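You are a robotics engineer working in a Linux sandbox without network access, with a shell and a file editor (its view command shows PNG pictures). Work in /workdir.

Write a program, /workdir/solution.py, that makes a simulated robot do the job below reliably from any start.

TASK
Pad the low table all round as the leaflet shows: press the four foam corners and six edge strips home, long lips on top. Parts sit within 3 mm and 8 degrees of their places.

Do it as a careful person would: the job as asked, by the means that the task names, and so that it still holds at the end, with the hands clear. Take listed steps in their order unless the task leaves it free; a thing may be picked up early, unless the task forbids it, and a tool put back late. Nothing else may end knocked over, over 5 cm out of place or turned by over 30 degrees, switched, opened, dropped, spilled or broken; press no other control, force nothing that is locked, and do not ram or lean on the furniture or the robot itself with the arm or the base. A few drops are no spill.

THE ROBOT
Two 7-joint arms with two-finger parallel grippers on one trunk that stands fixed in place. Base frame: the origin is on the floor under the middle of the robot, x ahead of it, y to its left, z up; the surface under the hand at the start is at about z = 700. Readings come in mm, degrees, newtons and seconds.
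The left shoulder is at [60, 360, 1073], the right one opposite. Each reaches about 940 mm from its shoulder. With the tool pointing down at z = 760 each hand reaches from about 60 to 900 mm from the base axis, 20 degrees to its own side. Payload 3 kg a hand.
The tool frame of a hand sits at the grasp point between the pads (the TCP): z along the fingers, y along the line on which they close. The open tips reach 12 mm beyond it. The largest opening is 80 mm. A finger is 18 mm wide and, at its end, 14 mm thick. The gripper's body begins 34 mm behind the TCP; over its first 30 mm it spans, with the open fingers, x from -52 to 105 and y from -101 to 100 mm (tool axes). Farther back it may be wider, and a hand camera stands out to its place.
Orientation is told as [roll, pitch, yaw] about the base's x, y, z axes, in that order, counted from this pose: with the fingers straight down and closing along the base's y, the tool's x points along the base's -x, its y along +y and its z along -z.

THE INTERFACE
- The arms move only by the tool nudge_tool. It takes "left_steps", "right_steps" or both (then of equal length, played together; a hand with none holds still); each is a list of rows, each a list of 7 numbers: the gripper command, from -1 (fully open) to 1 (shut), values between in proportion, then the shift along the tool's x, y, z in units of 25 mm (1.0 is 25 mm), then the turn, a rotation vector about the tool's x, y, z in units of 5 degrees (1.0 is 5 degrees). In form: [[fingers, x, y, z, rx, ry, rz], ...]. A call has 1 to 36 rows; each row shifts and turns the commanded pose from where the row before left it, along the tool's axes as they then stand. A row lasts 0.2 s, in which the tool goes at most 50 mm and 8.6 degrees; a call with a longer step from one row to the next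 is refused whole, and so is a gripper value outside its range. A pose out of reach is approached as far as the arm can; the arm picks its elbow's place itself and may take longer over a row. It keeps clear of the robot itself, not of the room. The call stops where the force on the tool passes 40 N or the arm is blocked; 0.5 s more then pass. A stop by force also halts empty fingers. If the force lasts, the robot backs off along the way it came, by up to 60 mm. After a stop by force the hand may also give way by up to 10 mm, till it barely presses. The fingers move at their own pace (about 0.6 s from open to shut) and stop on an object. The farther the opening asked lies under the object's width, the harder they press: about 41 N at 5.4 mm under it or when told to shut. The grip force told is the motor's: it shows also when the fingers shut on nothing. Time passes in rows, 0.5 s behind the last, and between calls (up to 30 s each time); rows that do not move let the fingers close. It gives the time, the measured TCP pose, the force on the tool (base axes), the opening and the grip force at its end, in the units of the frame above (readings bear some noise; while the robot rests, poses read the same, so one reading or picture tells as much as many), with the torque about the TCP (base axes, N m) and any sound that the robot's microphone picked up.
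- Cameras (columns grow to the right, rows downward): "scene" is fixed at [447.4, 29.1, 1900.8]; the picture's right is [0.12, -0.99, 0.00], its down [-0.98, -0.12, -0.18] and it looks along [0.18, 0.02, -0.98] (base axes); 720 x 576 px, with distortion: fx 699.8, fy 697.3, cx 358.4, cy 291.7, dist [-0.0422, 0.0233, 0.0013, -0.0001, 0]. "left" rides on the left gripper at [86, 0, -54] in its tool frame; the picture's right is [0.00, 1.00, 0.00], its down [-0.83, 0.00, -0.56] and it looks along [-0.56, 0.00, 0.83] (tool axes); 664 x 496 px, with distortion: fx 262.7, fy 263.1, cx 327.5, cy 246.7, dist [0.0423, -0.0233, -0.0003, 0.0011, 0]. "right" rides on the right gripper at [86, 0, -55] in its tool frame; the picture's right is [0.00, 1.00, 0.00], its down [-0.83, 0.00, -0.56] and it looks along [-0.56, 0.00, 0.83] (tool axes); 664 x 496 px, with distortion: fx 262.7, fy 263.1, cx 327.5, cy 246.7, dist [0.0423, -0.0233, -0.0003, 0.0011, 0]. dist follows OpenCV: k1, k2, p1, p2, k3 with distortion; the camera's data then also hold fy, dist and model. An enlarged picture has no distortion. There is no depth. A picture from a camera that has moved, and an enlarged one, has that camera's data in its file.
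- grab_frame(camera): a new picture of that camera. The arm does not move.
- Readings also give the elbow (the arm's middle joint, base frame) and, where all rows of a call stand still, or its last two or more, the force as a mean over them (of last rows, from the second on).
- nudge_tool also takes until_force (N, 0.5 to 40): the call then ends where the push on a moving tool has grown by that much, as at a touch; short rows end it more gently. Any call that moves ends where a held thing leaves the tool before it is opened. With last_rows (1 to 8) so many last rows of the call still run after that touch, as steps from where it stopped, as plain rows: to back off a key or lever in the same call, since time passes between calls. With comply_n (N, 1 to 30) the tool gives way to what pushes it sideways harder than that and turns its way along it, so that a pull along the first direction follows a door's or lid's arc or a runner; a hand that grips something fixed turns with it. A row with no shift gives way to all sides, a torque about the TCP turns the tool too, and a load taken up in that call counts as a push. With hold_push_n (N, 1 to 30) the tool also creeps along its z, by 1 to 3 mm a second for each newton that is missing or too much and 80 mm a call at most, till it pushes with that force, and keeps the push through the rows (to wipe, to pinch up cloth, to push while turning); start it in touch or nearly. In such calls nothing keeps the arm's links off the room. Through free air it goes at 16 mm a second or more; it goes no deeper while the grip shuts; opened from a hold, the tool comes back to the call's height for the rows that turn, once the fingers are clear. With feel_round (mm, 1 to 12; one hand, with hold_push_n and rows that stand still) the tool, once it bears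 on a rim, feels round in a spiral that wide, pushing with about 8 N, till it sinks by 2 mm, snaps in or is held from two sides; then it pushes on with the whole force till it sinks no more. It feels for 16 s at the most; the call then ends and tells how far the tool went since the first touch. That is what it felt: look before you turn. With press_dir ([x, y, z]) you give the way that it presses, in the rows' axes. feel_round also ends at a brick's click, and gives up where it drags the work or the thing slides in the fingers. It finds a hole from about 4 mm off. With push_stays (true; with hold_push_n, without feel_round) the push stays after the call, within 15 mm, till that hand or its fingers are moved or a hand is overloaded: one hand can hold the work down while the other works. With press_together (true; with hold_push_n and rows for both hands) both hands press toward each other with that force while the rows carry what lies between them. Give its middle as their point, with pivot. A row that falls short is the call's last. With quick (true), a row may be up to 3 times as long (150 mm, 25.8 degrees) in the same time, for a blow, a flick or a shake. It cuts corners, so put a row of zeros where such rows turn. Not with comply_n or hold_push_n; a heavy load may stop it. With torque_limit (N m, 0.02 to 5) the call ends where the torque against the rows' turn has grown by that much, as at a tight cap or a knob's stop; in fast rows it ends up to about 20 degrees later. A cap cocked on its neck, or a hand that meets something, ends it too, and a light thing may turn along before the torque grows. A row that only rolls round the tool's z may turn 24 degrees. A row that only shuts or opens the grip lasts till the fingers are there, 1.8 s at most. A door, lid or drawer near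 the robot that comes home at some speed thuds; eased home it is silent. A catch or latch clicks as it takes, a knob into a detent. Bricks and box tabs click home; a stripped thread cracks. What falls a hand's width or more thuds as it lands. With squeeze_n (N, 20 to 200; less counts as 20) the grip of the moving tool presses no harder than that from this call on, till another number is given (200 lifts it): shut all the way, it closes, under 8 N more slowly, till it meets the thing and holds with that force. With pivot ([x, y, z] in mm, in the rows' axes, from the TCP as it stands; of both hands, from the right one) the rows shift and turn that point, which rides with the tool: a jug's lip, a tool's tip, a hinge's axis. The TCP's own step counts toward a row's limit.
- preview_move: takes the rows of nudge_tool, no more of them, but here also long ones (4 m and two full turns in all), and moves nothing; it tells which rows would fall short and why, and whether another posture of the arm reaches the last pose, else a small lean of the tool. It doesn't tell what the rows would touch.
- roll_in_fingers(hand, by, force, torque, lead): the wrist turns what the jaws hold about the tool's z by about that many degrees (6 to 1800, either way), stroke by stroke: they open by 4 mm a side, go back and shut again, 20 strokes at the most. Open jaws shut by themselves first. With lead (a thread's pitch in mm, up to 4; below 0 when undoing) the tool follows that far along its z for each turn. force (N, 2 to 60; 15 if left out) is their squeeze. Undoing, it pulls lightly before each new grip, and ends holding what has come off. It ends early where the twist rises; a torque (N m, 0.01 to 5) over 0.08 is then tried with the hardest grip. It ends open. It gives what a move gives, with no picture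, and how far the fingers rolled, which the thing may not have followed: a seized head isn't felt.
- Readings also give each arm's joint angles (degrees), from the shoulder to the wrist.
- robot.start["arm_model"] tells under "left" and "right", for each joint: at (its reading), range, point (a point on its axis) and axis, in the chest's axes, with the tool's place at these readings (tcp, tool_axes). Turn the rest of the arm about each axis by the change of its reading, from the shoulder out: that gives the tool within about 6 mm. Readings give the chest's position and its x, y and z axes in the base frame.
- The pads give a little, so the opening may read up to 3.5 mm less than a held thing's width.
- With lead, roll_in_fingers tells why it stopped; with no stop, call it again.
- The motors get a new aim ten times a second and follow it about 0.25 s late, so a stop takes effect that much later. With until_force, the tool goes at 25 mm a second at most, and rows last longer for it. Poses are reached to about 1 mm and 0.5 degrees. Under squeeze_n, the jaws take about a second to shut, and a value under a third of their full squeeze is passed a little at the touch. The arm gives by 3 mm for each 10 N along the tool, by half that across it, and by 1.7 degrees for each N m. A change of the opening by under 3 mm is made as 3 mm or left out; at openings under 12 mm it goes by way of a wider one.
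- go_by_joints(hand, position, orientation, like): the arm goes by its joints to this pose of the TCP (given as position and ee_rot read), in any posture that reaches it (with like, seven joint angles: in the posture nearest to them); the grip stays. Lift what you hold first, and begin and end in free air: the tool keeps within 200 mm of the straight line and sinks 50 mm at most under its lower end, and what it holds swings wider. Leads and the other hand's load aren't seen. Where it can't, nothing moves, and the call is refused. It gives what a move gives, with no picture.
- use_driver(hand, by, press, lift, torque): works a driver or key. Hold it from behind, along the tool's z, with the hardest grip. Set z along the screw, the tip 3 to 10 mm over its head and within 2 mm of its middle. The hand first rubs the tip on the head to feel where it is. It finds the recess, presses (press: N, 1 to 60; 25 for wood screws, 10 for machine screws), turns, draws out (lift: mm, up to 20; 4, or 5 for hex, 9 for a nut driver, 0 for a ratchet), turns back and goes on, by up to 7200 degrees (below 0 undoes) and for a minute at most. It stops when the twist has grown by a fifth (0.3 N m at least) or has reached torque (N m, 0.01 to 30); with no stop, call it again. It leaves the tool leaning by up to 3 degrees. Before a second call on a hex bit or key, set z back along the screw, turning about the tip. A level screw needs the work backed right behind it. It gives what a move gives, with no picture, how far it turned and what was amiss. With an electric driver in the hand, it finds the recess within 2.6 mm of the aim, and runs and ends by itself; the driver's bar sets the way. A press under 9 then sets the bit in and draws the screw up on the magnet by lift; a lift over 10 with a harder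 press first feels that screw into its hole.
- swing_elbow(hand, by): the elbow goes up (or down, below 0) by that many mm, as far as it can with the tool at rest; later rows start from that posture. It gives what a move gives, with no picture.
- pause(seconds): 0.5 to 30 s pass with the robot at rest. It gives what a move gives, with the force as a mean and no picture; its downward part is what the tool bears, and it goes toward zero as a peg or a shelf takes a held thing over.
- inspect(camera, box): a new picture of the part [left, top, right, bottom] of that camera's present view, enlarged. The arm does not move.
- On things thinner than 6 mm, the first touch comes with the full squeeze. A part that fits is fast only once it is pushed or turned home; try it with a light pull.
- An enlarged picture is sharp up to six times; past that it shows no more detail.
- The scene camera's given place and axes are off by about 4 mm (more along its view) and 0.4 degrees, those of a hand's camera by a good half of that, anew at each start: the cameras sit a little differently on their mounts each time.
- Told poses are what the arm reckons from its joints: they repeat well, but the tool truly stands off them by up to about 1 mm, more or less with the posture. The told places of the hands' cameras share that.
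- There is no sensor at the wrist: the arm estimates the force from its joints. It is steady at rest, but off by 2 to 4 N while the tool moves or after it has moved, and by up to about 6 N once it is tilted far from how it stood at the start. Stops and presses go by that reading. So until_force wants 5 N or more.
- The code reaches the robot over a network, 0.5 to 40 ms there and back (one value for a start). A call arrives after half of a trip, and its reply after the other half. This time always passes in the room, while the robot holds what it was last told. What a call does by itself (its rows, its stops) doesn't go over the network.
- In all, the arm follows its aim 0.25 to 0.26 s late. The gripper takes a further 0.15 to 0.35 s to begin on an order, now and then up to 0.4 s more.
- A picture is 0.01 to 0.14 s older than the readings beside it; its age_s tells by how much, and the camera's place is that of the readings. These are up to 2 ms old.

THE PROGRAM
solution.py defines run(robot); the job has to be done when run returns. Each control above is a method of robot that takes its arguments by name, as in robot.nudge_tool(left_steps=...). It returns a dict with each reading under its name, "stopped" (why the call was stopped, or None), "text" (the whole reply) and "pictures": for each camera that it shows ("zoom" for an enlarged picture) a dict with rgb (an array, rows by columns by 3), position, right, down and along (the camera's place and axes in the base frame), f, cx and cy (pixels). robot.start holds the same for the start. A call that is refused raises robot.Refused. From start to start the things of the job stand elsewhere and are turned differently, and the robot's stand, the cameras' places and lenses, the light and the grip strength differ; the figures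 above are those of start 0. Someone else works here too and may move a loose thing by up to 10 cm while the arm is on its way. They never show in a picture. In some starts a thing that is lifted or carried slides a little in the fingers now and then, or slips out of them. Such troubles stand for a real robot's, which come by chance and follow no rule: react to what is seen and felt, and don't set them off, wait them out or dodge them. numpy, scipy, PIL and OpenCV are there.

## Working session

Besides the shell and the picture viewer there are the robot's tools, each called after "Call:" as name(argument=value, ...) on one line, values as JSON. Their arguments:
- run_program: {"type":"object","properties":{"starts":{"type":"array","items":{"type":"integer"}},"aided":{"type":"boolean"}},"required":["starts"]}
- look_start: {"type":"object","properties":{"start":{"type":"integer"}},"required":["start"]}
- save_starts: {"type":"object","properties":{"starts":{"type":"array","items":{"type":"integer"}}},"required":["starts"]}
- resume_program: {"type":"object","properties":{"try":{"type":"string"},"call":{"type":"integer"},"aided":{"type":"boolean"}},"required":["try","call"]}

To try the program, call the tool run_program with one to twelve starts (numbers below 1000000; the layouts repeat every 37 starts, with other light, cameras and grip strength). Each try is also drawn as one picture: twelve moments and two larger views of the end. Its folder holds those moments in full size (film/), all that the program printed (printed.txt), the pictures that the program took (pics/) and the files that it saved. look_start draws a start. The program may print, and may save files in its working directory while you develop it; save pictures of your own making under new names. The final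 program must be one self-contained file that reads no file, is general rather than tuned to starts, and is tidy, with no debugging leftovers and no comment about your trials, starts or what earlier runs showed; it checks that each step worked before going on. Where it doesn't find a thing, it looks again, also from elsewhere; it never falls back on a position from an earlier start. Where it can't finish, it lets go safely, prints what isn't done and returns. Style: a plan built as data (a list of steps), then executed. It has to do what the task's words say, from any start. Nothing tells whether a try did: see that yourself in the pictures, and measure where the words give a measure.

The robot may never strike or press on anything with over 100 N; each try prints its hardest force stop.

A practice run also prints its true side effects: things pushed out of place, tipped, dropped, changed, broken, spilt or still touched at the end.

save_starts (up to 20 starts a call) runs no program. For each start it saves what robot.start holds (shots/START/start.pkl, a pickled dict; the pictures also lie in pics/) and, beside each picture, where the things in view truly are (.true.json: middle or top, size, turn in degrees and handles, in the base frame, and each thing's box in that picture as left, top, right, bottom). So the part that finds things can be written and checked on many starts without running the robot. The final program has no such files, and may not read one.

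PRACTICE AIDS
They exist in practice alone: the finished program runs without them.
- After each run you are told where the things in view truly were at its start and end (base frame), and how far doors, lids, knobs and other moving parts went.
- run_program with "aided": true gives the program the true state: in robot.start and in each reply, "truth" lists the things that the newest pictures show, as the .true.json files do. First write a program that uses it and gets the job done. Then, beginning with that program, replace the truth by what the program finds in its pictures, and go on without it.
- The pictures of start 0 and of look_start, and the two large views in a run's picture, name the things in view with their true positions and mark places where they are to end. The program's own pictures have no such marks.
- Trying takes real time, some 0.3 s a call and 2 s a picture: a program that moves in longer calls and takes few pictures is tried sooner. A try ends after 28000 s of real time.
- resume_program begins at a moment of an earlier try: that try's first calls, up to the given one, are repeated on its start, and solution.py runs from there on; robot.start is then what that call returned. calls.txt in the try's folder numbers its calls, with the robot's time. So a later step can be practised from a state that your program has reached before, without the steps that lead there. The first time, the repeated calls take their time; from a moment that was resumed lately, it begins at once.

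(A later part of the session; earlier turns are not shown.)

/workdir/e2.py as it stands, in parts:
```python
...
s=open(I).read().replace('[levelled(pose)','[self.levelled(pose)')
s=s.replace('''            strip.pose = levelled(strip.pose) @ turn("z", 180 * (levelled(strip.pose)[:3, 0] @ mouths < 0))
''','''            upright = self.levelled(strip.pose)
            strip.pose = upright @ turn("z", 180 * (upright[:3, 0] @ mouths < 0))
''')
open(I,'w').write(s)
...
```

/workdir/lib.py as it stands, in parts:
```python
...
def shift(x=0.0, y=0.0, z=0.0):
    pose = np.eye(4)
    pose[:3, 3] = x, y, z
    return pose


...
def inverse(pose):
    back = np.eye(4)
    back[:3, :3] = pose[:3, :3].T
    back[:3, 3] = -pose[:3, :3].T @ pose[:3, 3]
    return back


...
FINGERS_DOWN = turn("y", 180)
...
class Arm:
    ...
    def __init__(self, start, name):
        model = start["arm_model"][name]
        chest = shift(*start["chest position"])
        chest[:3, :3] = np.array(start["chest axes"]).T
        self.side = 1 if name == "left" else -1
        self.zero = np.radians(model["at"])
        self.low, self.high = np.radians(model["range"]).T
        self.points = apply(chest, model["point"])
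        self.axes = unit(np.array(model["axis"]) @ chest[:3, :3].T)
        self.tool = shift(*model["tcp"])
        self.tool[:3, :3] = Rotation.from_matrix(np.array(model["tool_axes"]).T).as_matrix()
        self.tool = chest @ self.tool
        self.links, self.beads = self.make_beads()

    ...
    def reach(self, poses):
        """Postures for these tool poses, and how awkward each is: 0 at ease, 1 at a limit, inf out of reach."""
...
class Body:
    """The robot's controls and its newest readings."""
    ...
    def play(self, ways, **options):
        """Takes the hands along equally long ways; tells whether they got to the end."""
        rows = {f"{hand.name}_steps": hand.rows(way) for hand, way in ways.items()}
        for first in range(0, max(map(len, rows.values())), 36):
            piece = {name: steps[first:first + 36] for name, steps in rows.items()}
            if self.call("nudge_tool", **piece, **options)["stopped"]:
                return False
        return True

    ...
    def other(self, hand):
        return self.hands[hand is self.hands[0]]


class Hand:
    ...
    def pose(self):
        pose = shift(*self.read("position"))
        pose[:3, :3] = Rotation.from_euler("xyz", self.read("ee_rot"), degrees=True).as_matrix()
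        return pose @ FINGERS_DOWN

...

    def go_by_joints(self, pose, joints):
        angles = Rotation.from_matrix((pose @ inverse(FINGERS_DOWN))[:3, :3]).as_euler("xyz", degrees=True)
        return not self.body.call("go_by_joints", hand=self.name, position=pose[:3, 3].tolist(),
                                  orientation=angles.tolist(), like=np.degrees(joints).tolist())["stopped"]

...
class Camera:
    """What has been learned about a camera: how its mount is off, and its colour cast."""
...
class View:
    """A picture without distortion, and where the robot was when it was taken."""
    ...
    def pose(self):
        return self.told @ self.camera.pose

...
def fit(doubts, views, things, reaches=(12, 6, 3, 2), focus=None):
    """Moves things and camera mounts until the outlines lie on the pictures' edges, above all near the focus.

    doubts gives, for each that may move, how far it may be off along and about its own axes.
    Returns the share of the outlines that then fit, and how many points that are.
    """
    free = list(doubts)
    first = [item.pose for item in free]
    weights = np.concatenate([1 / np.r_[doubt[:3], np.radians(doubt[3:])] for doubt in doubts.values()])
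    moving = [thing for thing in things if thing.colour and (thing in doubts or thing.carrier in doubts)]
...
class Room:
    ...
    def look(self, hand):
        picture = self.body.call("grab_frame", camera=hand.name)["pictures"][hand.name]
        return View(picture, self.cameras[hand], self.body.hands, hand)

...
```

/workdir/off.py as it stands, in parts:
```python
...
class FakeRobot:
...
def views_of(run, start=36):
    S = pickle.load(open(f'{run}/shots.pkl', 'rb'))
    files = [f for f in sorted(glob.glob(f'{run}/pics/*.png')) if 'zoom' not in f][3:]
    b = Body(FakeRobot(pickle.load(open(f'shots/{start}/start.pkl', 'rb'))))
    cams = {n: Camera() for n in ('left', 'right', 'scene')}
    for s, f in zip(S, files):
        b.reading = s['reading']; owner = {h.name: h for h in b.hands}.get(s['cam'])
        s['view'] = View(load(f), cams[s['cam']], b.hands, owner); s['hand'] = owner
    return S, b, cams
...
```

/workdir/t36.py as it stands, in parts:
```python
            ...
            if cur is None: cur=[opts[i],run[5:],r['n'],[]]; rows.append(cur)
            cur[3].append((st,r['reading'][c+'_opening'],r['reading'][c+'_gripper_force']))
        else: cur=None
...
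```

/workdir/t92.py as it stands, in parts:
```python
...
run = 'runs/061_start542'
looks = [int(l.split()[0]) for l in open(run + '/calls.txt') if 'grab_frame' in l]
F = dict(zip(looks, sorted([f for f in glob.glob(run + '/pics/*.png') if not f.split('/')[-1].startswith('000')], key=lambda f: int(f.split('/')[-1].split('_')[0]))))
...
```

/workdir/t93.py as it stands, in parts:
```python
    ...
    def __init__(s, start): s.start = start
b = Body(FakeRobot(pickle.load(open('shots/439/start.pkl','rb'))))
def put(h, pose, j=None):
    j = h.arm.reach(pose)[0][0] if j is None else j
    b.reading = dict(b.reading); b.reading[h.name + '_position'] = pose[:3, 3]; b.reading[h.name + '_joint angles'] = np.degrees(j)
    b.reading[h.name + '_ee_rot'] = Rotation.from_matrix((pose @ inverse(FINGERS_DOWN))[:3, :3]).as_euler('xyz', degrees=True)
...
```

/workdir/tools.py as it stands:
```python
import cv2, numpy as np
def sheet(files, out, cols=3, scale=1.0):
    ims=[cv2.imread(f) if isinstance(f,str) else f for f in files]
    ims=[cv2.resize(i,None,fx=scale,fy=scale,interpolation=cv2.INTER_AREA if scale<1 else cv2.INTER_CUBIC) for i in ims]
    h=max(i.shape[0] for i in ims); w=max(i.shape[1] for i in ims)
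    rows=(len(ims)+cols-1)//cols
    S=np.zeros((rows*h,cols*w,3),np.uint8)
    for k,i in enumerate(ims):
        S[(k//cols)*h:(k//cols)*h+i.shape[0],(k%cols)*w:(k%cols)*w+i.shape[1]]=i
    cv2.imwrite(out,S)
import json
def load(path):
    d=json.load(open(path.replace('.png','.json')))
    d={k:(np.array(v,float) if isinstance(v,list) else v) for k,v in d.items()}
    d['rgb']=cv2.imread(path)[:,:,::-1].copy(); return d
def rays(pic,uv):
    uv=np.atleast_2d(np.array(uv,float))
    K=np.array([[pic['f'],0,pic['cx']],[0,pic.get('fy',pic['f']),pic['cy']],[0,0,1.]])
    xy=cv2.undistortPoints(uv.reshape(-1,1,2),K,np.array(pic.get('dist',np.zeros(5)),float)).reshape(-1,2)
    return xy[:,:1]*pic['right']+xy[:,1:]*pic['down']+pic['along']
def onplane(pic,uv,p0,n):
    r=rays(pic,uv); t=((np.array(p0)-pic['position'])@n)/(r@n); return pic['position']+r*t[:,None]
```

Call:
run_program(starts=[593,596,599,602,605,608,612,615,616,617,624,627])

```text
start 593: the program ran to its end; ended at 1843 s after 1325 calls; force stops 0; side effects: none; picture: runs/062_start593/film.png
truly, at the start (base frame, mm): low table middle [583.0, 67.0, 782.0], turned 8.0 degrees; foam corner piece middle [568.0, 305.0, 732.0], turned 41.0 degrees; foam corner piece middle [567.0, -256.0, 732.0], turned 44.0 degrees; foam corner piece middle [567.0, -354.0, 732.0], turned 47.0 degrees; foam corner piece middle [566.0, 399.0, 732.0], turned 50.0 degrees; foam edge strip middle [661.0, 365.0, 732.0], turned -88.0 degrees; foam edge strip middle [661.0, -305.0, 732.0], turned -93.0 degrees; foam edge strip middle [733.0, 365.0, 732.0], turned -91.0 degrees; foam edge strip middle [733.0, -305.0, 732.0], turned -88.0 degrees; foam edge strip middle [805.0, 365.0, 732.0],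 turned -93.0 degrees; foam edge strip middle [805.0, -305.0, 732.0], turned -91.0 degrees; dark work board middle [785.0, 30.0, 707.0], turned -90.0 degrees
truly, at the end (base frame, mm): low table middle [550.0, 42.0, 787.0], turned 41.0 degrees; foam corner piece middle [478.0, -157.0, 854.0], turned -4.0 degrees; foam corner piece middle [751.0, 78.0, 872.0], turned 85.0 degrees; foam corner piece middle [609.0, 244.0, 853.0], turned 176.0 degrees; foam corner piece middle [336.0, 10.0, 835.0], turned -94.0 degrees; foam edge strip middle [520.0, 180.0, 847.0], turned -139.0 degrees; foam edge strip middle [674.0, -1.0, 868.0], turned 41.0 degrees; foam edge strip middle [413.0, 89.0, 840.0], turned -139.0 degrees; foam edge strip middle [567.0, -93.0, 861.0], turned 41.0 degrees; foam edge strip middle [687.0, 168.0, 863.0], turned 130.0 degrees; foam edge strip middle [400.0, -80.0, 844.0], turned -50.0 degrees; sponge middle [522.0, -485.0, 716.0]; spare corner guard middle [559.0, -589.0, 719.0], turned -134.0 degrees; guard tray middle [605.0, -645.0, 717.0], turned -90.0 degrees; spray bottle middle [790.0, -695.0, 835.0], turned 80.0 degrees; spare corner guard middle [652.0, -703.0, 719.0], turned 44.0 degrees
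truly, parts that move: spray bottle trigger turns from 0 (shut) to 20 (open) degrees: -0 at the start, -0 to -0 on the way, -0 at the end
one corner of the first long side: the corner is not in the fingers
press on one corner of the first long side: the corner has come off the edge
one corner of the second long side: the corner is not in the fingers
press on one corner of the second long side: the corner has come off the edge
press on the strip of one short side: the fingers do not get round the strip
put the table back: the hands cannot carry the table there
put the table back: the hands cannot carry the table there
put the table back: the hands cannot carry the table there
put the table back: the hands cannot carry the table there
put the table back: the hands cannot carry the table there
put the table back: the hands cannot carry the table there
put the table back: the hands cannot carry the table there
put the table back: the hands cannot carry the table there
put the table back: the hands cannot carry the table there
put the table back: the hands cannot carry the table there
put the table back: the hands cannot carry the table there
put the table back: the hands cannot carry the table there
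Not done: put the table back; look the padding over; take the hands away

start 596: the program ran to its end; ended at 900 s after 727 calls; force stops 0; side effects: none; picture: runs/062_start596/film.png
truly, at the start (base frame, mm): low table middle [546.0, 28.0, 780.0], turned 170.0 degrees; foam corner piece middle [568.0, 305.0, 732.0], turned 41.0 degrees; foam corner piece middle [567.0, -256.0, 732.0], turned 44.0 degrees; foam corner piece middle [567.0, -354.0, 732.0], turned 47.0 degrees; foam corner piece middle [566.0, 399.0, 732.0], turned 50.0 degrees; foam edge strip middle [661.0, 365.0, 732.0], turned -88.0 degrees; foam edge strip middle [661.0, -305.0, 732.0], turned -93.0 degrees; foam edge strip middle [733.0, 365.0, 732.0], turned -91.0 degrees; foam edge strip middle [733.0, -305.0, 732.0], turned -88.0 degrees; foam edge strip middle [805.0, 365.0, 732.0], turned -93.0 degrees; foam edge strip middle [805.0, -305.0, 732.0], turned -91.0 degrees; sponge middle [522.0, -485.0, 716.0]; spare corner guard middle [559.0, -589.0, 719.0], turned -134.0 degrees
truly, at the end (base frame, mm): low table middle [546.0, 25.0, 780.0], turned -167.0 degrees; foam corner piece middle [343.0, 91.0, 837.0], turned -122.0 degrees; foam corner piece middle [392.0, -123.0, 837.0], turned -32.0 degrees; foam corner piece middle [742.0, -43.0, 857.0], turned 58.0 degrees; foam corner piece middle [694.0, 171.0, 857.0], turned 148.0 degrees; foam edge strip middle [728.0, 66.0, 858.0], turned 103.0 degrees; foam edge strip middle [638.0, -77.0, 851.0], turned 13.0 degrees; foam edge strip middle [585.0, 156.0, 851.0], turned -167.0 degrees; foam edge strip middle [501.0, -108.0, 843.0], turned 13.0 degrees; foam edge strip middle [448.0, 125.0,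 843.0], turned -167.0 degrees; foam edge strip middle [358.0, -18.0, 837.0], turned -77.0 degrees; sponge middle [522.0, -485.0, 716.0]; spare corner guard middle [559.0, -589.0, 719.0], turned -134.0 degrees; guard tray middle [605.0, -645.0, 717.0], turned -90.0 degrees; spray bottle middle [790.0, -695.0, 835.0], turned 80.0 degrees; spare corner guard middle [652.0, -703.0, 719.0], turned 44.0 degrees
truly, parts that move: spray bottle trigger turns from 0 (shut) to 20 (open) degrees: -0 at the start, -0 to -0 on the way, -0 at the end

start 599: the program ran to its end; ended at 1075 s after 833 calls; force stops 0; side effects: none; picture: runs/062_start599/film.png
truly, at the start (base frame, mm): low table middle [609.0, -53.0, 780.0], turned -18.0 degrees; foam corner piece middle [618.0, 255.0, 732.0], turned 41.0 degrees; foam corner piece middle [617.0, -306.0, 732.0], turned 44.0 degrees; foam corner piece middle [617.0, -404.0, 732.0], turned 47.0 degrees; foam corner piece middle [616.0, 349.0, 732.0], turned 50.0 degrees; foam edge strip middle [711.0, 315.0, 732.0], turned -88.0 degrees; foam edge strip middle [711.0, -355.0, 732.0], turned -93.0 degrees; foam edge strip middle [783.0, 315.0, 732.0], turned -91.0 degrees; foam edge strip middle [783.0, -355.0, 732.0], turned -88.0 degrees; foam edge strip middle [855.0, 315.0, 732.0], turned -93.0 degrees; foam edge strip middle [855.0, -355.0, 732.0], turned -91.0 degrees; dark work board middle [835.0, -20.0, 707.0], turned -90.0 degrees
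truly, at the end (base frame, mm): low table middle [609.0, -55.0, 780.0], turned -18.0 degrees; foam corner piece middle [467.0, 105.0, 837.0], turned -153.0 degrees; foam corner piece middle [401.0, -105.0, 837.0], turned -63.0 degrees; foam corner piece middle [744.0, -213.0, 857.0], turned 27.0 degrees; foam corner piece middle [810.0, -4.0, 857.0], turned 117.0 degrees; foam edge strip middle [425.0, 3.0, 837.0], turned -108.0 degrees; foam edge strip middle [637.0, -189.0, 851.0], turned -18.0 degrees; foam edge strip middle [709.0, 38.0, 851.0], turned 162.0 degrees; foam edge strip middle [503.0, -147.0, 843.0], turned -18.0 degrees; foam edge strip middle [575.0, 81.0, 843.0], turned 162.0 degrees; foam edge strip middle [786.0, -112.0, 858.0], turned 72.0 degrees; sponge middle [572.0, -535.0, 716.0]; spare corner guard middle [609.0, -639.0, 719.0], turned -134.0 degrees; guard tray middle [655.0, -695.0, 717.0], turned -90.0 degrees
truly, parts that move: spray bottle trigger turns from 0 (shut) to 20 (open) degrees: -0 at the start, -0 to -0 on the way, -0 at the end
press on one strip of the first long side: the strip is not where it was

start 602: the program ran to its end; ended at 2493 s after 1351 calls; force stops 0; side effects: low strip2 on the floor; picture: runs/062_start602/film.png
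truly, at the start (base frame, mm): low table middle [650.0, 153.0, 780.0], turned -8.0 degrees; foam corner piece middle [668.0, 455.0, 732.0], turned 41.0 degrees; foam corner piece middle [667.0, -106.0, 732.0], turned 44.0 degrees; foam corner piece middle [667.0, -204.0, 732.0], turned 47.0 degrees; foam corner piece middle [666.0, 549.0, 732.0], turned 50.0 degrees; foam edge strip middle [761.0, 515.0, 732.0], turned -88.0 degrees; foam edge strip middle [761.0, -155.0, 732.0], turned -93.0 degrees; foam edge strip middle [833.0, 515.0, 732.0], turned -91.0 degrees; foam edge strip middle [833.0, -155.0, 732.0], turned -88.0 degrees; foam edge strip middle [905.0, 514.0, 732.0], turned -93.0 degrees; foam edge strip middle [905.0, -155.0, 732.0], turned -91.0 degrees; sponge middle [622.0, -335.0, 716.0]; spare corner guard middle [659.0, -439.0, 719.0], turned -134.0 degrees
truly, at the end (base frame, mm): low table middle [726.0, 46.0, 788.0], turned 5.0 degrees; foam corner piece middle [896.0, 171.0, 855.0], turned 140.0 degrees; foam corner piece middle [556.0, -79.0, 855.0], turned -40.0 degrees; foam corner piece middle [915.0, -48.0, 855.0], turned 50.0 degrees; foam corner piece middle [537.0, 140.0, 855.0], turned -130.0 degrees; foam edge strip middle [915.0, 62.0, 855.0], turned 95.0 degrees; foam edge strip middle [807.0, -67.0, 855.0], turned 5.0 degrees; foam edge strip middle [251.0, 183.0, 17.0], turned 97.0 degrees; foam edge strip middle [666.0, -79.0, 855.0], turned 5.0 degrees; foam edge strip middle [537.0, 30.0, 855.0], turned -85.0 degrees; foam edge strip middle [786.0, 171.0, 855.0], turned -175.0 degrees; spray bottle trigger middle [884.0, -581.0, 925.0], turned to -0.0 degrees (shut 0.0, open 20.0); spare corner guard middle [659.0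, -439.0, 719.0], turned -134.0 degrees; guard tray middle [705.0, -495.0, 717.0], turned -90.0 degrees; sponge middle [622.0, -335.0, 716.0]; spare corner guard middle [752.0, -553.0, 719.0], turned 44.0 degrees
truly, parts that move: spray bottle trigger turns from 0 (shut) to 20 (open) degrees: -0 at the start, -0 to -0 on the way, -0 at the end
press on one corner of the first long side: the corner is not where it was
the strip of the other short side: the strip is not in the fingers
press on the strip of the other short side: the strip has come off the edge
press on the other strip of the second long side: no strip can be brought there
press on the other strip of the second long side: no strip can be brought there
press on the other strip of the second long side: no strip can be brought there
press on the other strip of the second long side: a guard is nowhere to be seen
press on the other strip of the second long side: a guard is nowhere to be seen
press on the other strip of the second long side: a guard is nowhere to be seen
press on the other strip of the second long side: a guard is nowhere to be seen
press on the other strip of the second long side: a guard is nowhere to be seen
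press on the other strip of the second long side: a guard is nowhere to be seen
press on the other strip of the second long side: a guard is nowhere to be seen
press on the other strip of the second long side: a guard is nowhere to be seen
press on the other strip of the second long side: a guard is nowhere to be seen
Not done: press on the other strip of the second long side; put the table back; look the padding over; take the hands away

start 605: the program ran to its end; ended at 1091 s after 822 calls; force stops 0; side effects: none; picture: runs/062_start605/film.png
truly, at the start (base frame, mm): low table middle [577.0, 43.0, 780.0], turned 171.0 degrees; foam corner piece middle [568.0, 305.0, 732.0], turned 41.0 degrees; foam corner piece middle [567.0, -256.0, 732.0], turned 44.0 degrees; foam corner piece middle [567.0, -354.0, 732.0], turned 47.0 degrees; foam corner piece middle [566.0, 399.0, 732.0], turned 50.0 degrees; foam edge strip middle [661.0, 365.0, 732.0], turned -88.0 degrees; foam edge strip middle [661.0, -305.0, 732.0], turned -93.0 degrees; foam edge strip middle [733.0, 365.0, 732.0], turned -91.0 degrees; foam edge strip middle [733.0, -305.0, 732.0], turned -88.0 degrees; foam edge strip middle [805.0, 365.0, 732.0], turned -93.0 degrees; foam edge strip middle [805.0, -305.0, 732.0], turned -91.0 degrees; sponge middle [522.0, -485.0, 716.0]; dark work board middle [785.0, 30.0, 707.0], turned -90.0 degrees
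truly, at the end (base frame, mm): low table middle [541.0, 47.0, 780.0], turned -167.0 degrees; foam corner piece middle [687.0, 194.0, 857.0], turned 148.0 degrees; foam corner piece middle [738.0, -19.0, 857.0], turned 58.0 degrees; foam corner piece middle [388.0, -103.0, 837.0], turned -32.0 degrees; foam corner piece middle [337.0, 111.0, 837.0], turned -122.0 degrees; foam edge strip middle [722.0, 90.0, 858.0], turned 103.0 degrees; foam edge strip middle [634.0, -54.0, 851.0], turned 13.0 degrees; foam edge strip middle [578.0, 178.0, 851.0], turned -167.0 degrees; foam edge strip middle [497.0, -87.0, 843.0], turned 13.0 degrees; foam edge strip middle [441.0, 146.0, 843.0], turned -167.0 degrees; foam edge strip middle [353.0, 2.0, 837.0], turned -77.0 degrees; sponge middle [522.0, -485.0, 716.0]; spare corner guard middle [559.0, -589.0, 719.0], turned -134.0 degrees; guard tray middle [605.0, -645.0, 717.0], turned -90.0 degrees; spray bottle middle [790.0, -695.0, 835.0], turned 80.0 degrees; spare corner guard middle [652.0, -703.0, 719.0], turned 44.0 degrees
truly, parts that move: spray bottle trigger turns from 0 (shut) to 20 (open) degrees: -0 at the start, -0 to -0 on the way, -0 at the end
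press on one corner of the first long side: stopped in row 9 (right hand): the held thing left the tool; the commanded pose is now the measured one
press on one corner of the second long side: the corner is not where it was

start 608: the program ran to its end; ended at 1717 s after 1119 calls; force stops 1, the hardest at 47 N; side effects: none; picture: runs/062_start608/film.png
truly, at the start (base frame, mm): low table middle [560.0, 87.0, 780.0], turned -16.0 degrees; foam corner piece middle [568.0, 355.0, 732.0], turned 41.0 degrees; foam corner piece middle [567.0, -206.0, 732.0], turned 44.0 degrees; foam corner piece middle [567.0, -304.0, 732.0], turned 47.0 degrees; foam corner piece middle [566.0, 449.0, 732.0], turned 50.0 degrees; foam edge strip middle [661.0, 415.0, 732.0], turned -88.0 degrees; foam edge strip middle [661.0, -255.0, 732.0], turned -93.0 degrees; foam edge strip middle [733.0, 415.0, 732.0], turned -91.0 degrees; foam edge strip middle [733.0, -255.0, 732.0], turned -88.0 degrees; foam edge strip middle [805.0, 415.0, 732.0], turned -93.0 degrees; foam edge strip middle [805.0, -255.0, 732.0], turned -91.0 degrees; sponge middle [522.0, -435.0, 716.0]
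truly, at the end (base frame, mm): low table middle [574.0, -114.0, 780.0], turned 7.0 degrees; foam corner piece middle [737.0, 16.0, 857.0], turned 142.0 degrees; foam corner piece middle [405.0, -244.0, 837.0], turned -38.0 degrees; foam corner piece middle [762.0, -202.0, 857.0], turned 52.0 degrees; foam corner piece middle [379.0, -26.0, 837.0], turned -128.0 degrees; foam edge strip middle [759.0, -92.0, 858.0], turned 97.0 degrees; foam edge strip middle [655.0, -224.0, 851.0], turned 7.0 degrees; foam edge strip middle [620.0, 235.0, 732.0], turned -166.0 degrees; foam edge strip middle [515.0, -241.0, 843.0], turned 7.0 degrees; foam edge strip middle [636.0, 188.0, 732.0], turned -161.0 degrees; foam edge strip middle [382.0, -136.0, 837.0], turned -83.0 degrees; spray bottle trigger middle [783.0, -681.0, 925.0], turned to -0.0 degrees (shut 0.0, open 20.0); spare corner guard middle [559.0, -539.0, 719.0], turned -134.0 degrees; sponge middle [522.0, -435.0, 716.0]; guard tray middle [605.0, -595.0, 717.0], turned -90.0 degrees; spray bottle middle [790.0, -645.0, 835.0], turned 80.0 degrees
truly, parts that move: spray bottle trigger turns from 0 (shut) to 20 (open) degrees: -0 at the start, -0 to -0 on the way, -0 at the end
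press on one corner of the first long side: the corner is not where it was
press on the other corner of the second long side: the corner has slid in the fingers
press on one strip of the second long side: the strip is not in the fingers
press on one strip of the second long side: the strip is not in the fingers
press on one strip of the second long side: the strip is not where it was
press on one strip of the second long side: the strip is not where it was
press on one strip of the second long side: the strip is not where it was
press on one strip of the second long side: the strip is not where it was
press on one strip of the second long side: the strip is not where it was
press on one strip of the second long side: the fingers do not get round the strip
press on one strip of the second long side: the fingers do not get round the strip
press on one strip of the second long side: the strip is not in the fingers
press on one strip of the second long side: the strip is not where it was
press on one strip of the second long side: the strip is not in the fingers
Not done: press on one strip of the second long side; press on the other strip of the second long side; put the table back; look the padding over; take the hands away

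start 612: the program ran to its end; ended at 1060 s after 812 calls; force stops 0; side effects: none; picture: runs/062_start612/film.png
truly, at the start (base frame, mm): low table middle [688.0, 24.0, 788.0], turned 98.0 degrees; foam corner piece middle [668.0, 305.0, 732.0], turned 41.0 degrees; foam corner piece middle [667.0, -256.0, 732.0], turned 44.0 degrees; foam corner piece middle [667.0, -354.0, 732.0], turned 47.0 degrees; foam corner piece middle [666.0, 399.0, 732.0], turned 50.0 degrees; foam edge strip middle [761.0, 365.0, 732.0], turned -88.0 degrees; foam edge strip middle [761.0, -305.0, 732.0], turned -93.0 degrees; foam edge strip middle [833.0, 365.0, 732.0], turned -91.0 degrees; foam edge strip middle [833.0, -305.0, 732.0], turned -88.0 degrees; foam edge strip middle [905.0, 365.0, 732.0], turned -93.0 degrees; foam edge strip middle [905.0, -305.0, 732.0], turned -91.0 degrees
truly, at the end (base frame, mm): low table middle [687.0, 25.0, 788.0], turned 98.0 degrees; foam corner piece middle [769.0, 219.0, 855.0], turned 143.0 degrees; foam corner piece middle [604.0, -169.0, 855.0], turned -37.0 degrees; foam corner piece middle [821.0, -137.0, 855.0], turned 53.0 degrees; foam corner piece middle [552.0, 188.0, 855.0], turned -127.0 degrees; foam edge strip middle [660.0, 213.0, 855.0], turned -172.0 degrees; foam edge strip middle [714.0, -163.0, 855.0], turned 8.0 degrees; foam edge strip middle [815.0, -27.0, 855.0], turned 98.0 degrees; foam edge strip middle [579.0, -62.0, 855.0], turned -82.0 degrees; foam edge strip middle [795.0, 112.0, 855.0], turned 98.0 degrees; foam edge strip middle [558.0, 78.0, 855.0], turned -82.0 degrees; sponge middle [622.0, -485.0, 716.0]; spare corner guard middle [659.0, -589.0, 719.0], turned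 -134.0 degrees; guard tray middle [705.0, -645.0, 717.0], turned -90.0 degrees; spray bottle trigger middle [884.0, -731.0, 925.0], turned to -0.0 degrees (shut 0.0, open 20.0)
truly, parts that move: spray bottle trigger turns from 0 (shut) to 20 (open) degrees: -0 at the start, -0 to -0 on the way, -0 at the end
press on the other corner of the second long side: the corner is not where it was

start 615: the program ran to its end; ended at 3384 s after 2035 calls; force stops 1, the hardest at 40 N; side effects: none; picture: runs/062_start615/film.png
truly, at the start (base frame, mm): low table middle [660.0, 30.0, 788.0], turned -90.0 degrees; foam corner piece middle [568.0, 305.0, 732.0], turned 41.0 degrees; foam corner piece middle [567.0, -256.0, 732.0], turned 44.0 degrees; foam corner piece middle [567.0, -354.0, 732.0], turned 47.0 degrees; foam corner piece middle [566.0, 399.0, 732.0], turned 50.0 degrees; foam edge strip middle [661.0, 365.0, 732.0], turned -88.0 degrees; foam edge strip middle [661.0, -305.0, 732.0], turned -93.0 degrees; foam edge strip middle [733.0, 365.0, 732.0], turned -91.0 degrees; foam edge strip middle [733.0, -305.0, 732.0], turned -88.0 degrees; foam edge strip middle [805.0, 365.0, 732.0], turned -93.0 degrees; foam edge strip middle [805.0, -305.0, 732.0], turned -91.0 degrees
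truly, at the end (base frame, mm): low table middle [676.0, 58.0, 788.0], turned -99.0 degrees; foam corner piece middle [812.0, 220.0, 855.0], turned 126.0 degrees; foam corner piece middle [541.0, -104.0, 855.0], turned -54.0 degrees; foam corner piece middle [758.0, -136.0, 855.0], turned 36.0 degrees; foam corner piece middle [595.0, 253.0, 855.0], turned -144.0 degrees; foam edge strip middle [569.0, 146.0, 855.0], turned -99.0 degrees; foam edge strip middle [648.0, -130.0, 855.0], turned -9.0 degrees; foam edge strip middle [705.0, 246.0, 855.0], turned 171.0 degrees; foam edge strip middle [548.0, 6.0, 855.0], turned -99.0 degrees; foam edge strip middle [805.0, 110.0, 855.0], turned 81.0 degrees; foam edge strip middle [784.0, -29.0, 855.0], turned 81.0 degrees; spray bottle trigger middle [783.0, -731.0, 925.0], turned to -0.0 degrees (shut 0.0, open 20.0); sponge middle [522.0, -485.0, 716.0]; spare corner guard middle [559.0, -589.0, 719.0], turned -134.0 degrees; guard tray middle [605.0, -645.0, 717.0], turned -90.0 degrees; spray bottle middle [790.0, -695.0, 835.0], turned 80.0 degrees
truly, parts that move: spray bottle trigger turns from 0 (shut) to 20 (open) degrees: -0 at the start, -0 to -0 on the way, -0 at the end
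press on one corner of the first long side: stopped in row 19 (left hand): the held thing left the tool; the commanded pose is now the measured one
the strip of one short side: the strip is not in the fingers
press on the strip of one short side: the strip has come off the edge
one strip of the second long side: the table has moved
press on one strip of the second long side: the table is not where it was
freeing the hands: stopped in row 3 (right hand): the held thing left the tool; the commanded pose is now the measured one
press on one strip of the second long side: the strip has not snapped on
press on one strip of the second long side: the strip is not in the fingers
press on one strip of the second long side: the strip has not snapped on
press on one strip of the second long side: the strip is not in the fingers
press on one strip of the second long side: the strip has not snapped on
press on one strip of the second long side: the strip is not in the fingers
press on the other strip of the second long side: the strip is not in the fingers
press on the other strip of the second long side: the strip is not in the fingers
press on the other strip of the second long side: the strip is not where it was
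press on the other strip of the second long side: the strip is not in the fingers
press on the other strip of the second long side: the strip is not in the fingers
press on the other strip of the second long side: no strip can be brought there
press on the other strip of the second long side: no strip can be brought there
press on the other strip of the second long side: the fingers do not get round the strip

start 616: the program ran to its end; ended at 992 s after 760 calls; force stops 0; side effects: none; picture: runs/062_start616/film.png
truly, at the start (base frame, mm): low table middle [652.0, 20.0, 788.0], turned -168.0 degrees; foam corner piece middle [618.0, 255.0, 732.0], turned 41.0 degrees; foam corner piece middle [617.0, -306.0, 732.0], turned 44.0 degrees; foam corner piece middle [617.0, -404.0, 732.0], turned 47.0 degrees; foam corner piece middle [616.0, 349.0, 732.0], turned 50.0 degrees; foam edge strip middle [711.0, 315.0, 732.0], turned -88.0 degrees; foam edge strip middle [711.0, -355.0, 732.0], turned -93.0 degrees; foam edge strip middle [783.0, 315.0, 732.0], turned -91.0 degrees; foam edge strip middle [783.0, -355.0, 732.0], turned -88.0 degrees; foam edge strip middle [855.0, 315.0, 732.0], turned -93.0 degrees; foam edge strip middle [855.0, -355.0, 732.0], turned -91.0 degrees
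truly, at the end (base frame, mm): low table middle [653.0, 20.0, 788.0], turned -168.0 degrees; foam corner piece middle [805.0, 166.0, 855.0], turned 147.0 degrees; foam corner piece middle [500.0, -126.0, 855.0], turned -33.0 degrees; foam corner piece middle [852.0, -48.0, 855.0], turned 57.0 degrees; foam corner piece middle [453.0, 88.0, 855.0], turned -123.0 degrees; foam edge strip middle [467.0, -21.0, 855.0], turned -78.0 degrees; foam edge strip middle [747.0, -81.0, 855.0], turned 12.0 degrees; foam edge strip middle [696.0, 152.0, 855.0], turned -168.0 degrees; foam edge strip middle [609.0, -112.0, 855.0], turned 12.0 degrees; foam edge strip middle [558.0, 122.0, 855.0], turned -168.0 degrees; foam edge strip middle [838.0, 61.0, 855.0], turned 102.0 degrees; sponge middle [572.0, -535.0, 716.0]; spare corner guard middle [609.0, -639.0, 719.0], turned -134.0 degrees; spray bottle trigger middle [834.0, -781.0, 925.0], turned to -0.0 degrees (shut 0.0, open 20.0); guard tray middle [655.0, -695.0, 717.0], turned -90.0 degrees
truly, parts that move: spray bottle trigger turns from 0 (shut) to 20 (open) degrees: -0 at the start, -0 to -0 on the way, -0 at the end

start 617: the program ran to its end; ended at 1880 s after 978 calls; force stops 1, the hardest at 45 N; side effects: low guard0 is still touched; picture: runs/062_start617/film.png
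truly, at the start (base frame, mm): low table middle [661.0, 76.0, 788.0], turned 150.0 degrees; foam corner piece middle [618.0, 355.0, 732.0], turned 41.0 degrees; foam corner piece middle [617.0, -206.0, 732.0], turned 44.0 degrees; foam corner piece middle [617.0, -304.0, 732.0], turned 47.0 degrees; foam corner piece middle [616.0, 449.0, 732.0], turned 50.0 degrees; foam edge strip middle [711.0, 415.0, 732.0], turned -88.0 degrees; foam edge strip middle [711.0, -255.0, 732.0], turned -93.0 degrees; foam edge strip middle [783.0, 415.0, 732.0], turned -91.0 degrees; foam edge strip middle [783.0, -255.0, 732.0], turned -88.0 degrees; foam edge strip middle [855.0, 415.0, 732.0], turned -93.0 degrees; foam edge strip middle [855.0, -255.0, 732.0], turned -91.0 degrees
truly, at the end (base frame, mm): low table middle [576.0, 131.0, 788.0], turned 116.0 degrees; foam corner piece middle [598.0, 527.0, 1039.0], turned -64.0 degrees; foam corner piece middle [547.0, -78.0, 854.0], turned -19.0 degrees; foam corner piece middle [743.0, 18.0, 878.0], turned 71.0 degrees; foam corner piece middle [391.0, 246.0, 832.0], turned -109.0 degrees; foam edge strip middle [711.0, 415.0, 732.0], turned -88.0 degrees; foam edge strip middle [711.0, -255.0, 732.0], turned -93.0 degrees; foam edge strip middle [783.0, 415.0, 732.0], turned -91.0 degrees; foam edge strip middle [491.0, 16.0, 846.0], turned -64.0 degrees; foam edge strip middle [855.0, 415.0, 732.0], turned -93.0 degrees; foam edge strip middle [430.0, 143.0, 837.0], turned -64.0 degrees; spare corner guard middle [609.0, -539.0, 719.0], turned -134.0 degrees; sponge middle [572.0, -435.0, 716.0]; guard tray middle [655.0, -595.0, 717.0], turned -90.0 degrees; spare corner guard middle [702.0, -653.0, 719.0], turned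 44.0 degrees; spray bottle middle [840.0, -645.0, 835.0], turned 80.0 degrees
truly, parts that move: spray bottle trigger turns from 0 (shut) to 20 (open) degrees: -0 at the start, -0 to -0 on the way, -0 at the end
the other corner of the first long side: stopped in row 1 (left hand): the held thing left the tool; the commanded pose is now the measured one
press on the other corner of the first long side: the corner has come off the edge
press on the other corner of the second long side: stopped in row 7 (left hand): the held thing left the tool; the commanded pose is now the measured one
press on the other corner of the second long side: the table is not where it was
press on the other corner of the second long side: stopped in row 2 (left hand): the force on the tool changed by as much as was asked; the commanded pose now lies on the row's line, as far along as the tool got
press on the other corner of the second long side: stopped in row 2 (left hand): the force on the tool passed its limit at 45 N (the readings are from after the stop); the commanded pose is now the measured one
press on the other corner of the second long side: a guard is nowhere to be seen
press on the other corner of the second long side: a guard is nowhere to be seen
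press on the other corner of the second long side: a guard is nowhere to be seen
press on the other corner of the second long side: a guard is nowhere to be seen
press on the other corner of the second long side: a guard is nowhere to be seen
press on the other corner of the second long side: a guard is nowhere to be seen
press on the other corner of the second long side: a guard is nowhere to be seen
press on the other corner of the second long side: a guard is nowhere to be seen
Not done: press on the other corner of the second long side; press on the strip of one short side; press on the strip of the other short side; press on one strip of the second long side; press on the other strip of the second long side; put the table back; look the padding over; take the hands away

start 624: the program ran to its end; ended at 2806 s after 1719 calls; force stops 0; side effects: none; picture: runs/062_start624/film.png
truly, at the start (base frame, mm): low table middle [692.0, 174.0, 788.0], turned -11.0 degrees; foam corner piece middle [618.0, 455.0, 732.0], turned 41.0 degrees; foam corner piece middle [617.0, -106.0, 732.0], turned 44.0 degrees; foam corner piece middle [617.0, -204.0, 732.0], turned 47.0 degrees; foam corner piece middle [616.0, 549.0, 732.0], turned 50.0 degrees; foam edge strip middle [711.0, 515.0, 732.0], turned -88.0 degrees; foam edge strip middle [711.0, -155.0, 732.0], turned -93.0 degrees; foam edge strip middle [783.0, 515.0, 732.0], turned -91.0 degrees; foam edge strip middle [783.0, -155.0, 732.0], turned -88.0 degrees; foam edge strip middle [855.0, 515.0, 732.0], turned -93.0 degrees; foam edge strip middle [855.0, -155.0, 732.0], turned -91.0 degrees
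truly, at the end (base frame, mm): low table middle [693.0, 173.0, 788.0], turned -11.0 degrees; foam corner piece middle [890.0, 248.0, 855.0], turned 124.0 degrees; foam corner piece middle [850.0, 32.0, 855.0], turned 34.0 degrees; foam corner piece middle [496.0, 99.0, 855.0], turned -56.0 degrees; foam corner piece middle [536.0, 314.0, 855.0], turned -146.0 degrees; foam edge strip middle [880.0, 138.0, 855.0], turned 79.0 degrees; foam edge strip middle [740.0, 43.0, 855.0], turned -11.0 degrees; foam edge strip middle [506.0, 208.0, 855.0], turned -101.0 degrees; foam edge strip middle [602.0, 69.0, 855.0], turned -11.0 degrees; foam edge strip middle [784.0, 278.0, 855.0], turned 169.0 degrees; foam edge strip middle [646.0, 304.0, 855.0], turned 169.0 degrees; spray bottle trigger middle [834.0, -581.0, 925.0], turned to -0.0 degrees (shut 0.0, open 20.0); spare corner guard middle [609.0, -439.0, 719.0], turned -134.0 degrees; guard tray middle [655.0, -495.0, 717.0], turned -90.0 degrees; spare corner guard middle [702.0, -553.0, 719.0], turned 44.0 degrees; sponge middle [572.0, -335.0, 716.0]
truly, parts that move: spray bottle trigger turns from 0 (shut) to 20 (open) degrees: -0 at the start, -0 to -0 on the way, -0 at the end
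press on the strip of the other short side: stopped in row 3 (right hand): the held thing left the tool; the commanded pose is now the measured one
one strip of the second long side: the strip is not in the fingers
press on one strip of the second long side: the strip has come off the edge
press on one strip of the second long side: stopped (left hand): the held thing left the tool; the commanded pose is now the measured one
press on one strip of the second long side: the strip is not in the fingers
press on one strip of the second long side: the strip is not in the fingers
press on one strip of the second long side: the strip is not in the fingers
press on one strip of the second long side: the strip is not in the fingers
press on one strip of the second long side: the strip is not in the fingers
press on one strip of the second long side: the fingers do not get round the strip
one strip of the second long side: the strip is not in the fingers
press on one strip of the second long side: the strip has come off the edge
press on one strip of the second long side: the strip is not seen in the fingers

start 627: the program ran to its end; ended at 1061 s after 787 calls; force stops 0; side effects: none; picture: runs/062_start627/film.png
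truly, at the start (base frame, mm): low table middle [710.0, 80.0, 788.0], turned -90.0 degrees; foam corner piece middle [618.0, 355.0, 732.0], turned 41.0 degrees; foam corner piece middle [617.0, -206.0, 732.0], turned 44.0 degrees; foam corner piece middle [617.0, -304.0, 732.0], turned 47.0 degrees; foam corner piece middle [616.0, 449.0, 732.0], turned 50.0 degrees; foam edge strip middle [711.0, 415.0, 732.0], turned -88.0 degrees; foam edge strip middle [711.0, -255.0, 732.0], turned -93.0 degrees; foam edge strip middle [783.0, 415.0, 732.0], turned -91.0 degrees; foam edge strip middle [783.0, -255.0, 732.0], turned -88.0 degrees; foam edge strip middle [855.0, 415.0, 732.0], turned -93.0 degrees; foam edge strip middle [855.0, -255.0, 732.0], turned -91.0 degrees
truly, at the end (base frame, mm): low table middle [714.0, 77.0, 788.0], turned -90.0 degrees; foam corner piece middle [822.0, 258.0, 855.0], turned 135.0 degrees; foam corner piece middle [825.0, -102.0, 855.0], turned 45.0 degrees; foam corner piece middle [605.0, -104.0, 855.0], turned -45.0 degrees; foam corner piece middle [602.0, 256.0, 855.0], turned -135.0 degrees; foam edge strip middle [712.0, 267.0, 855.0], turned -180.0 degrees; foam edge strip middle [715.0, -113.0, 855.0], turned 0.0 degrees; foam edge strip middle [595.0, 5.0, 855.0], turned -90.0 degrees; foam edge strip middle [594.0, 146.0, 855.0], turned -90.0 degrees; foam edge strip middle [832.0, 148.0, 855.0], turned 90.0 degrees; foam edge strip middle [833.0, 7.0, 855.0], turned 90.0 degrees; spare corner guard middle [609.0, -539.0, 719.0], turned -134.0 degrees; sponge middle [572.0, -435.0, 716.0]; guard tray middle [655.0, -595.0, 717.0], turned -90.0 degrees; spare corner guard middle [702.0, -653.0, 719.0], turned 44.0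 degrees; spray bottle middle [840.0, -645.0, 835.0], turned 80.0 degrees
truly, parts that move: spray bottle trigger turns from 0 (shut) to 20 (open) degrees: -0 at the start, -0 to -0 on the way, -0 at the end
```

```bash
cd /workdir; cat > un.py <<'EOF'
"""unaided runs: un.py RUN first last [list|sheet n n n]"""
from off import *
import sys
np.set_printoptions(precision=2, suppress=True, linewidth=220)
class Un:
    def __init__(s, run):
        s.calls = [l.split() for l in open(run + '/calls.txt')]
        looks = [int(c[0]) for c in s.calls if c[3] == 'grab_frame']
        s.F = dict(zip(looks, sorted([f for f in glob.glob(run + '/pics/*.png') if not f.split('/')[-1].startswith('000')], key=lambda f: int(f.split('/')[-1].split('_')[0]))))
        start = pickle.load(open('shots/439/start.pkl', 'rb')); s.b = Body(FakeRobot(start)); s.H = {h.name: h for h in s.b.hands}; s.room = Room(s.b)
        s.mount = {n: inverse(h.pose) @ View(start['pictures'][n], Camera(), s.b.hands, h).told for n, h in s.H.items()}
    def name(s, n): return s.F[n].split('_')[-1][:-4]
    def tool(s, n):
        p = json.load(open(s.F[n][:-3] + 'json')); t = shift(*p['position']); t[:3, :3] = Rotation.from_matrix(np.c_[p['right'], p['down'], p['along']]).as_matrix()
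        return t @ inverse(s.mount[s.name(n)])
    def put(s, h, pose, opening=80):
        b = s.b; b.reading = dict(b.reading); b.reading[h.name + '_position'] = pose[:3, 3]; b.reading[h.name + '_joint angles'] = np.degrees(h.arm.reach(pose)[0][0]); b.reading[h.name + '_opening'] = opening
        b.reading[h.name + '_ee_rot'] = Rotation.from_matrix((pose @ inverse(FINGERS_DOWN))[:3, :3]).as_euler('xyz', degrees=True)
    def view(s, n, opening=80):
        h = s.H[s.name(n)]; o = s.b.other(h); s.put(h, s.tool(n), opening); s.put(o, shift(560, 500 * o.arm.side, 1280) @ FINGERS_DOWN)
        return View(load(s.F[n]), s.room.cameras[h], s.b.hands, h)
if __name__ == '__main__':
    U = Un('runs/' + sys.argv[1])
    if sys.argv[2] == 'list':
        a, b = map(int, sys.argv[3:5]); out = ''
        for c in U.calls[a - 1:b]:
            n = int(c[0])
            if n in U.F:
                t = U.tool(n); out += ' S' if t[2, 3] > 1000 and t[2, 2] < -0.7 and abs(t[1, 3]) > 150 else f" [{n}{U.name(n)[0]} {t[0,3]:.0f},{t[1,3]:.0f},{t[2,3]:.0f}{'' if t[2,2] < -0.6 else ' SIDE'}]"
            else: out += {'nudge_tool': '.', 'pause': 'p', 'go_by_joints': 'J'}[c[3]]
        print(out)
    else:
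        ims = []
        for n in map(int, sys.argv[3:]):
            n = min(k for k in U.F if k >= n); im = cv2.imread(U.F[n]); im = np.clip(im * 1.25, 0, 255).astype('u1'); cv2.putText(im, f'{n}{U.name(n)[0]}', (5, 30), 0, 1, (0, 255, 0), 2); ims.append(im)
        sheet(ims, sys.argv[2], cols=4, scale=0.62)
EOF
python3 un.py 062_start608 list 560 1119; echo; python3 un.py 062_start617 list 400 760; echo; python3 un.py 062_start624 list 700 1600
```

```text
... [563r 344,53,919] [564l 789,114,952]....... [572l 790,113,908]..... [578l 793,113,881]..... [584l 781,111,881]..... [590l 771,109,878].................... [611r 349,51,916] [612l 755,116,949].. [615r 804,-325,878]. [617r 805,-186,880].. [620r 798,-256,781].....p.... [631l 781,108,941] [632r 326,49,929]....... [640r 327,51,879]. [642r 327,51,852]..... [648r 338,51,853]..... [654r 352,55,855]........................... [682l 786,109,939] [683r 369,56,933]... [687l 732,343,877]. [689l 736,482,878].. [692l 729,413,782].......p.... [705r 650,-64,930] [706l 609,250,946]...... [713l 611,252,899].... [718l 613,253,871]..... [724l 616,242,870]. [726l 619,232,868].. [729l 617,241,867]..... [735l 620,230,867]..... [741l 618,241,867].... [746l 619,230,867].................................... [783r 656,-62,931] [784l 620,218,866].ppp [789r 656,-62,931] [790l 619,230,866]pppppp... S S.. [804l 802,344,876]. [806l 799,413,780].......p.... [819r 651,-65,930] [820l 608,250,948]....... [828l 609,250,901].... [833l 611,252,873]..... [839l 613,241,871]..... [845l 618,229,868].... [850l 616,239,868]..... [856l 617,227,870]............................................ [901r 658,-76,932] [902l 621,193,873].ppp [907r 658,-75,932] [908l 619,200,872]pppppp... S S.. S S.. [926l 552,205,907] [927r 588,-101,903]............ [940l 550,35,955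] [941r 588,-275,949].. [944l 566,176,875]. [946l 702,209,874].. [949l 690,244,876]. [951l 554,210,875].. S S.. [958l 687,249,872]. [960l 553,215,872].. S S.. [967l 686,249,870]. [969l 553,213,872].. S S.. [976l 552,214,870]. [978l 686,248,870].. S S.J.. [987l 553,214,870]. [989l 687,249,870].. S S.. S S.. [1000l 701,212,872]. [1002l 568,176,872].. [1005l 585,179,763]..... S S.. [1015l 700,210,872]. [1017l 567,176,872].. [1020l 568,173,876]. [1022l 702,209,876].. [1025l 636,191,768]..... S S.. [1035l 567,174,878]. [1037l 702,209,878].. [1040l 589,180,770]...p..pppppp... S S.. S S.. S S.. S S.. [1072l 394,192,986] [1073r 393,-192,986].. [1076l 552,216,879]. [1078l 685,248,880].. S S.. S S.. [1089l 568,171,876]. [1091l 701,210,877].. [1094l 702,206,877]. [1096l 568,168,875].. [1099l 570,170,879]. [1101l 704,207,879].. [1104l 591,176,769]...p..pppppp...

 [400r 817,11,878]..... [406r 805,11,878]..... [412r 806,12,878]....................... [436l 343,165,934] [437r 780,9,953].. [440l 698,171,911] [441r 454,-15,912]............ [454l 720,198,959] [455r 436,59,964].. [458r 327,177,867]. [460r 324,184,750].....pp.... [472r 584,129,1057 SIDE].. [475l 580,248,1024 SIDE]. [477l 583,187,1031 SIDE].......pppppp..........p..J [505l 585,135,1035 SIDE].pppppp... S S.. S S.. S S.. S S.. [532l 393,193,986] [533r 393,-192,985].. S S.. S S.. S S.. S S.. [552l 393,193,986] [553r 393,-192,985].. [556l 489,329,921] [557r 681,-66,915].. S S.. S S.. S S.. S S.. [576l 394,193,985] [577r 393,-192,986].. S S.. S S.. S S.. S S.. [596l 392,194,985] [597r 393,-193,987].. [600l 469,328,912] [601r 659,-67,930]... S S.. S S.. S S.. S S.. [621l 394,193,985] [622r 394,-192,986].. S S.. S S.. S S.. S S.. [641l 393,193,987] [642r 394,-193,987].. [645l 469,327,912] [646r 658,-67,929]... S S.. S S.. S S.. S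 S.. [666l 394,193,986] [667r 393,-192,986].. S S.. S S.. S S.. S S.. [686l 393,193,987] [687r 394,-193,986].. S S.. S S.. S S.. S S.. [706l 393,193,986] [707r 393,-192,985].. S S.. S S.. S S.. S S.. [726l 394,193,987] [727r 393,-192,986].. S S.. S S.. S S.. S S.. [746l 392,194,986] [747r 393,-193,986]... S S.. S S.. S S

. [701l 574,316,869]..... [707l 577,305,868]..... [713l 582,294,869]..ppp [719l 579,301,868]pppppp........ [734l 578,307,948].... S S.. S S.. S S.. S S.. [755r 870,-223,872]. [757r 874,-82,872].. [760r 866,-199,778].......pp.... [774r 579,112,1059]. S. S......ppp........p..Jppp... S S.J.. [812l 385,-9,1016]. [814l 507,52,1016].. [817l 382,-12,1013]. [819l 506,50,1013].. [822l 403,-1,909].......pp.... [836l 512,153,1007]. [838r 502,78,1159]. [840r 539,97,1117].......pppppp........p..J [866r 566,118,1079]pppppp... S S.. S. [882l 520,109,1006].. [885l 550,167,904]...p..pppppp... S S.. S. [907l 519,109,1009]... [911r 520,105,1018]. S.. [916r 530,125,908]...pp.... [926r 582,120,1055]. S. S.......pppppp........p..J [956l 503,165,1022]pppppp... S S.. [970l 636,148,1029]. [972l 501,117,1029].. [975l 501,106,1021]. [977l 637,136,1019].. [980l 523,112,907].......pp.... S. [996r 532,50,1150]. [998r 519,79,1097]...pppppp........p.. [1019r 508,103,1050]pppppp... S S.. [1033l 441,146,1010]. [1035l 576,124,1010].. [1038l 579,128,1005]. [1040l 443,147,1005].. [1043l 557,130,903]...p..... Spppppp... S S.. [1067l 441,146,1010]. [1069l 577,123,1009].. [1072l 577,125,1017]. [1074l 440,145,1016].. [1077l 555,128,910].....pp.... S. [1091r 535,45,1142]. [1093r 519,76,1095].....pppppp........p.. [1116r 508,106,1052]. [1118r 503,106,924].............. S. [1135l 487,90,1019].. [1138l 552,125,917]..... S S.. [1148l 494,84,1011]. S.. [1153l 492,81,1018]. S.. [1158l 510,95,907]....p....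 S. [1170r 529,65,1141]. [1172r 560,90,1096].......pppppp........p.. [1197r 582,117,1056]. [1199r 512,109,923].............. [1214l 531,102,1014]. [1216l 400,142,1014].. [1219l 459,123,918].......pp...J.. [1235r 637,2,932] [1236l 569,312,950]....... [1244l 573,311,900]. [1246l 575,313,871]..... [1252l 578,302,871]..... [1258l 582,290,871]..... [1264l 579,299,871].ppp [1269l 581,288,871]pppppp........ [1284l 577,289,950].... S S.. S S.. S S.. S S.. [1305l 393,193,985] [1306r 394,-192,986].. [1309l 508,280,909] [1310r 572,-20,904]............ [1323l 569,240,954] [1324r 507,-70,950].. [1327l 529,267,878]. [1329l 652,328,877].. [1332l 633,319,767]...p...J. [1342l 569,101,998 SIDE]. [1344r 537,-27,1033 SIDE]. [1346r 538,34,1037 SIDE]ppp... S S.J.. [1359l 618,57,1018]. [1361l 488,10,1018].. [1364l 558,78,1014]. [1366l 420,87,1013].. [1369l 625,54,1036]. [1371l 493,10,1035].. [1374l 605,46,931].......p..... [1388l 538,91,1086 SIDE]. [1390r 551,-30,1034 SIDE]. [1392r 544,30,1036 SIDE].......p........p.. [1412r 542,72,1034 SIDE]. [1414r 549,138,930].............. S.. [1432l 616,128,1010]. [1434l 594,131,908]......pp.... [1447l 501,111,1040]. [1449r 555,5,1133]. [1451r 573,36,1083].......p........p.. [1471r 584,68,1047]. [1473r 601,129,930]............J.. S. [1491l 619,124,1018].. [1494l 554,140,921].......p.... [1507r 576,-75,932] [1508l 639,236,947]....... [1516l 642,236,896]... [1520l 646,235,867]..... [1526l 644,223,868]. [1528l 644,215,867].. [1531l 643,221,866].. [1534l 642,210,867]...................... [1557r 583,-77,933] [1558l 641,195,947]... [1562l 417,83,1017]. [1564l 556,73,1017].. [1567l 487,77,906].......p.... [1580l 543,87,1039]. [1582r 475,3,1147]. [1584r 490,44,1104]....pp........p.
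```

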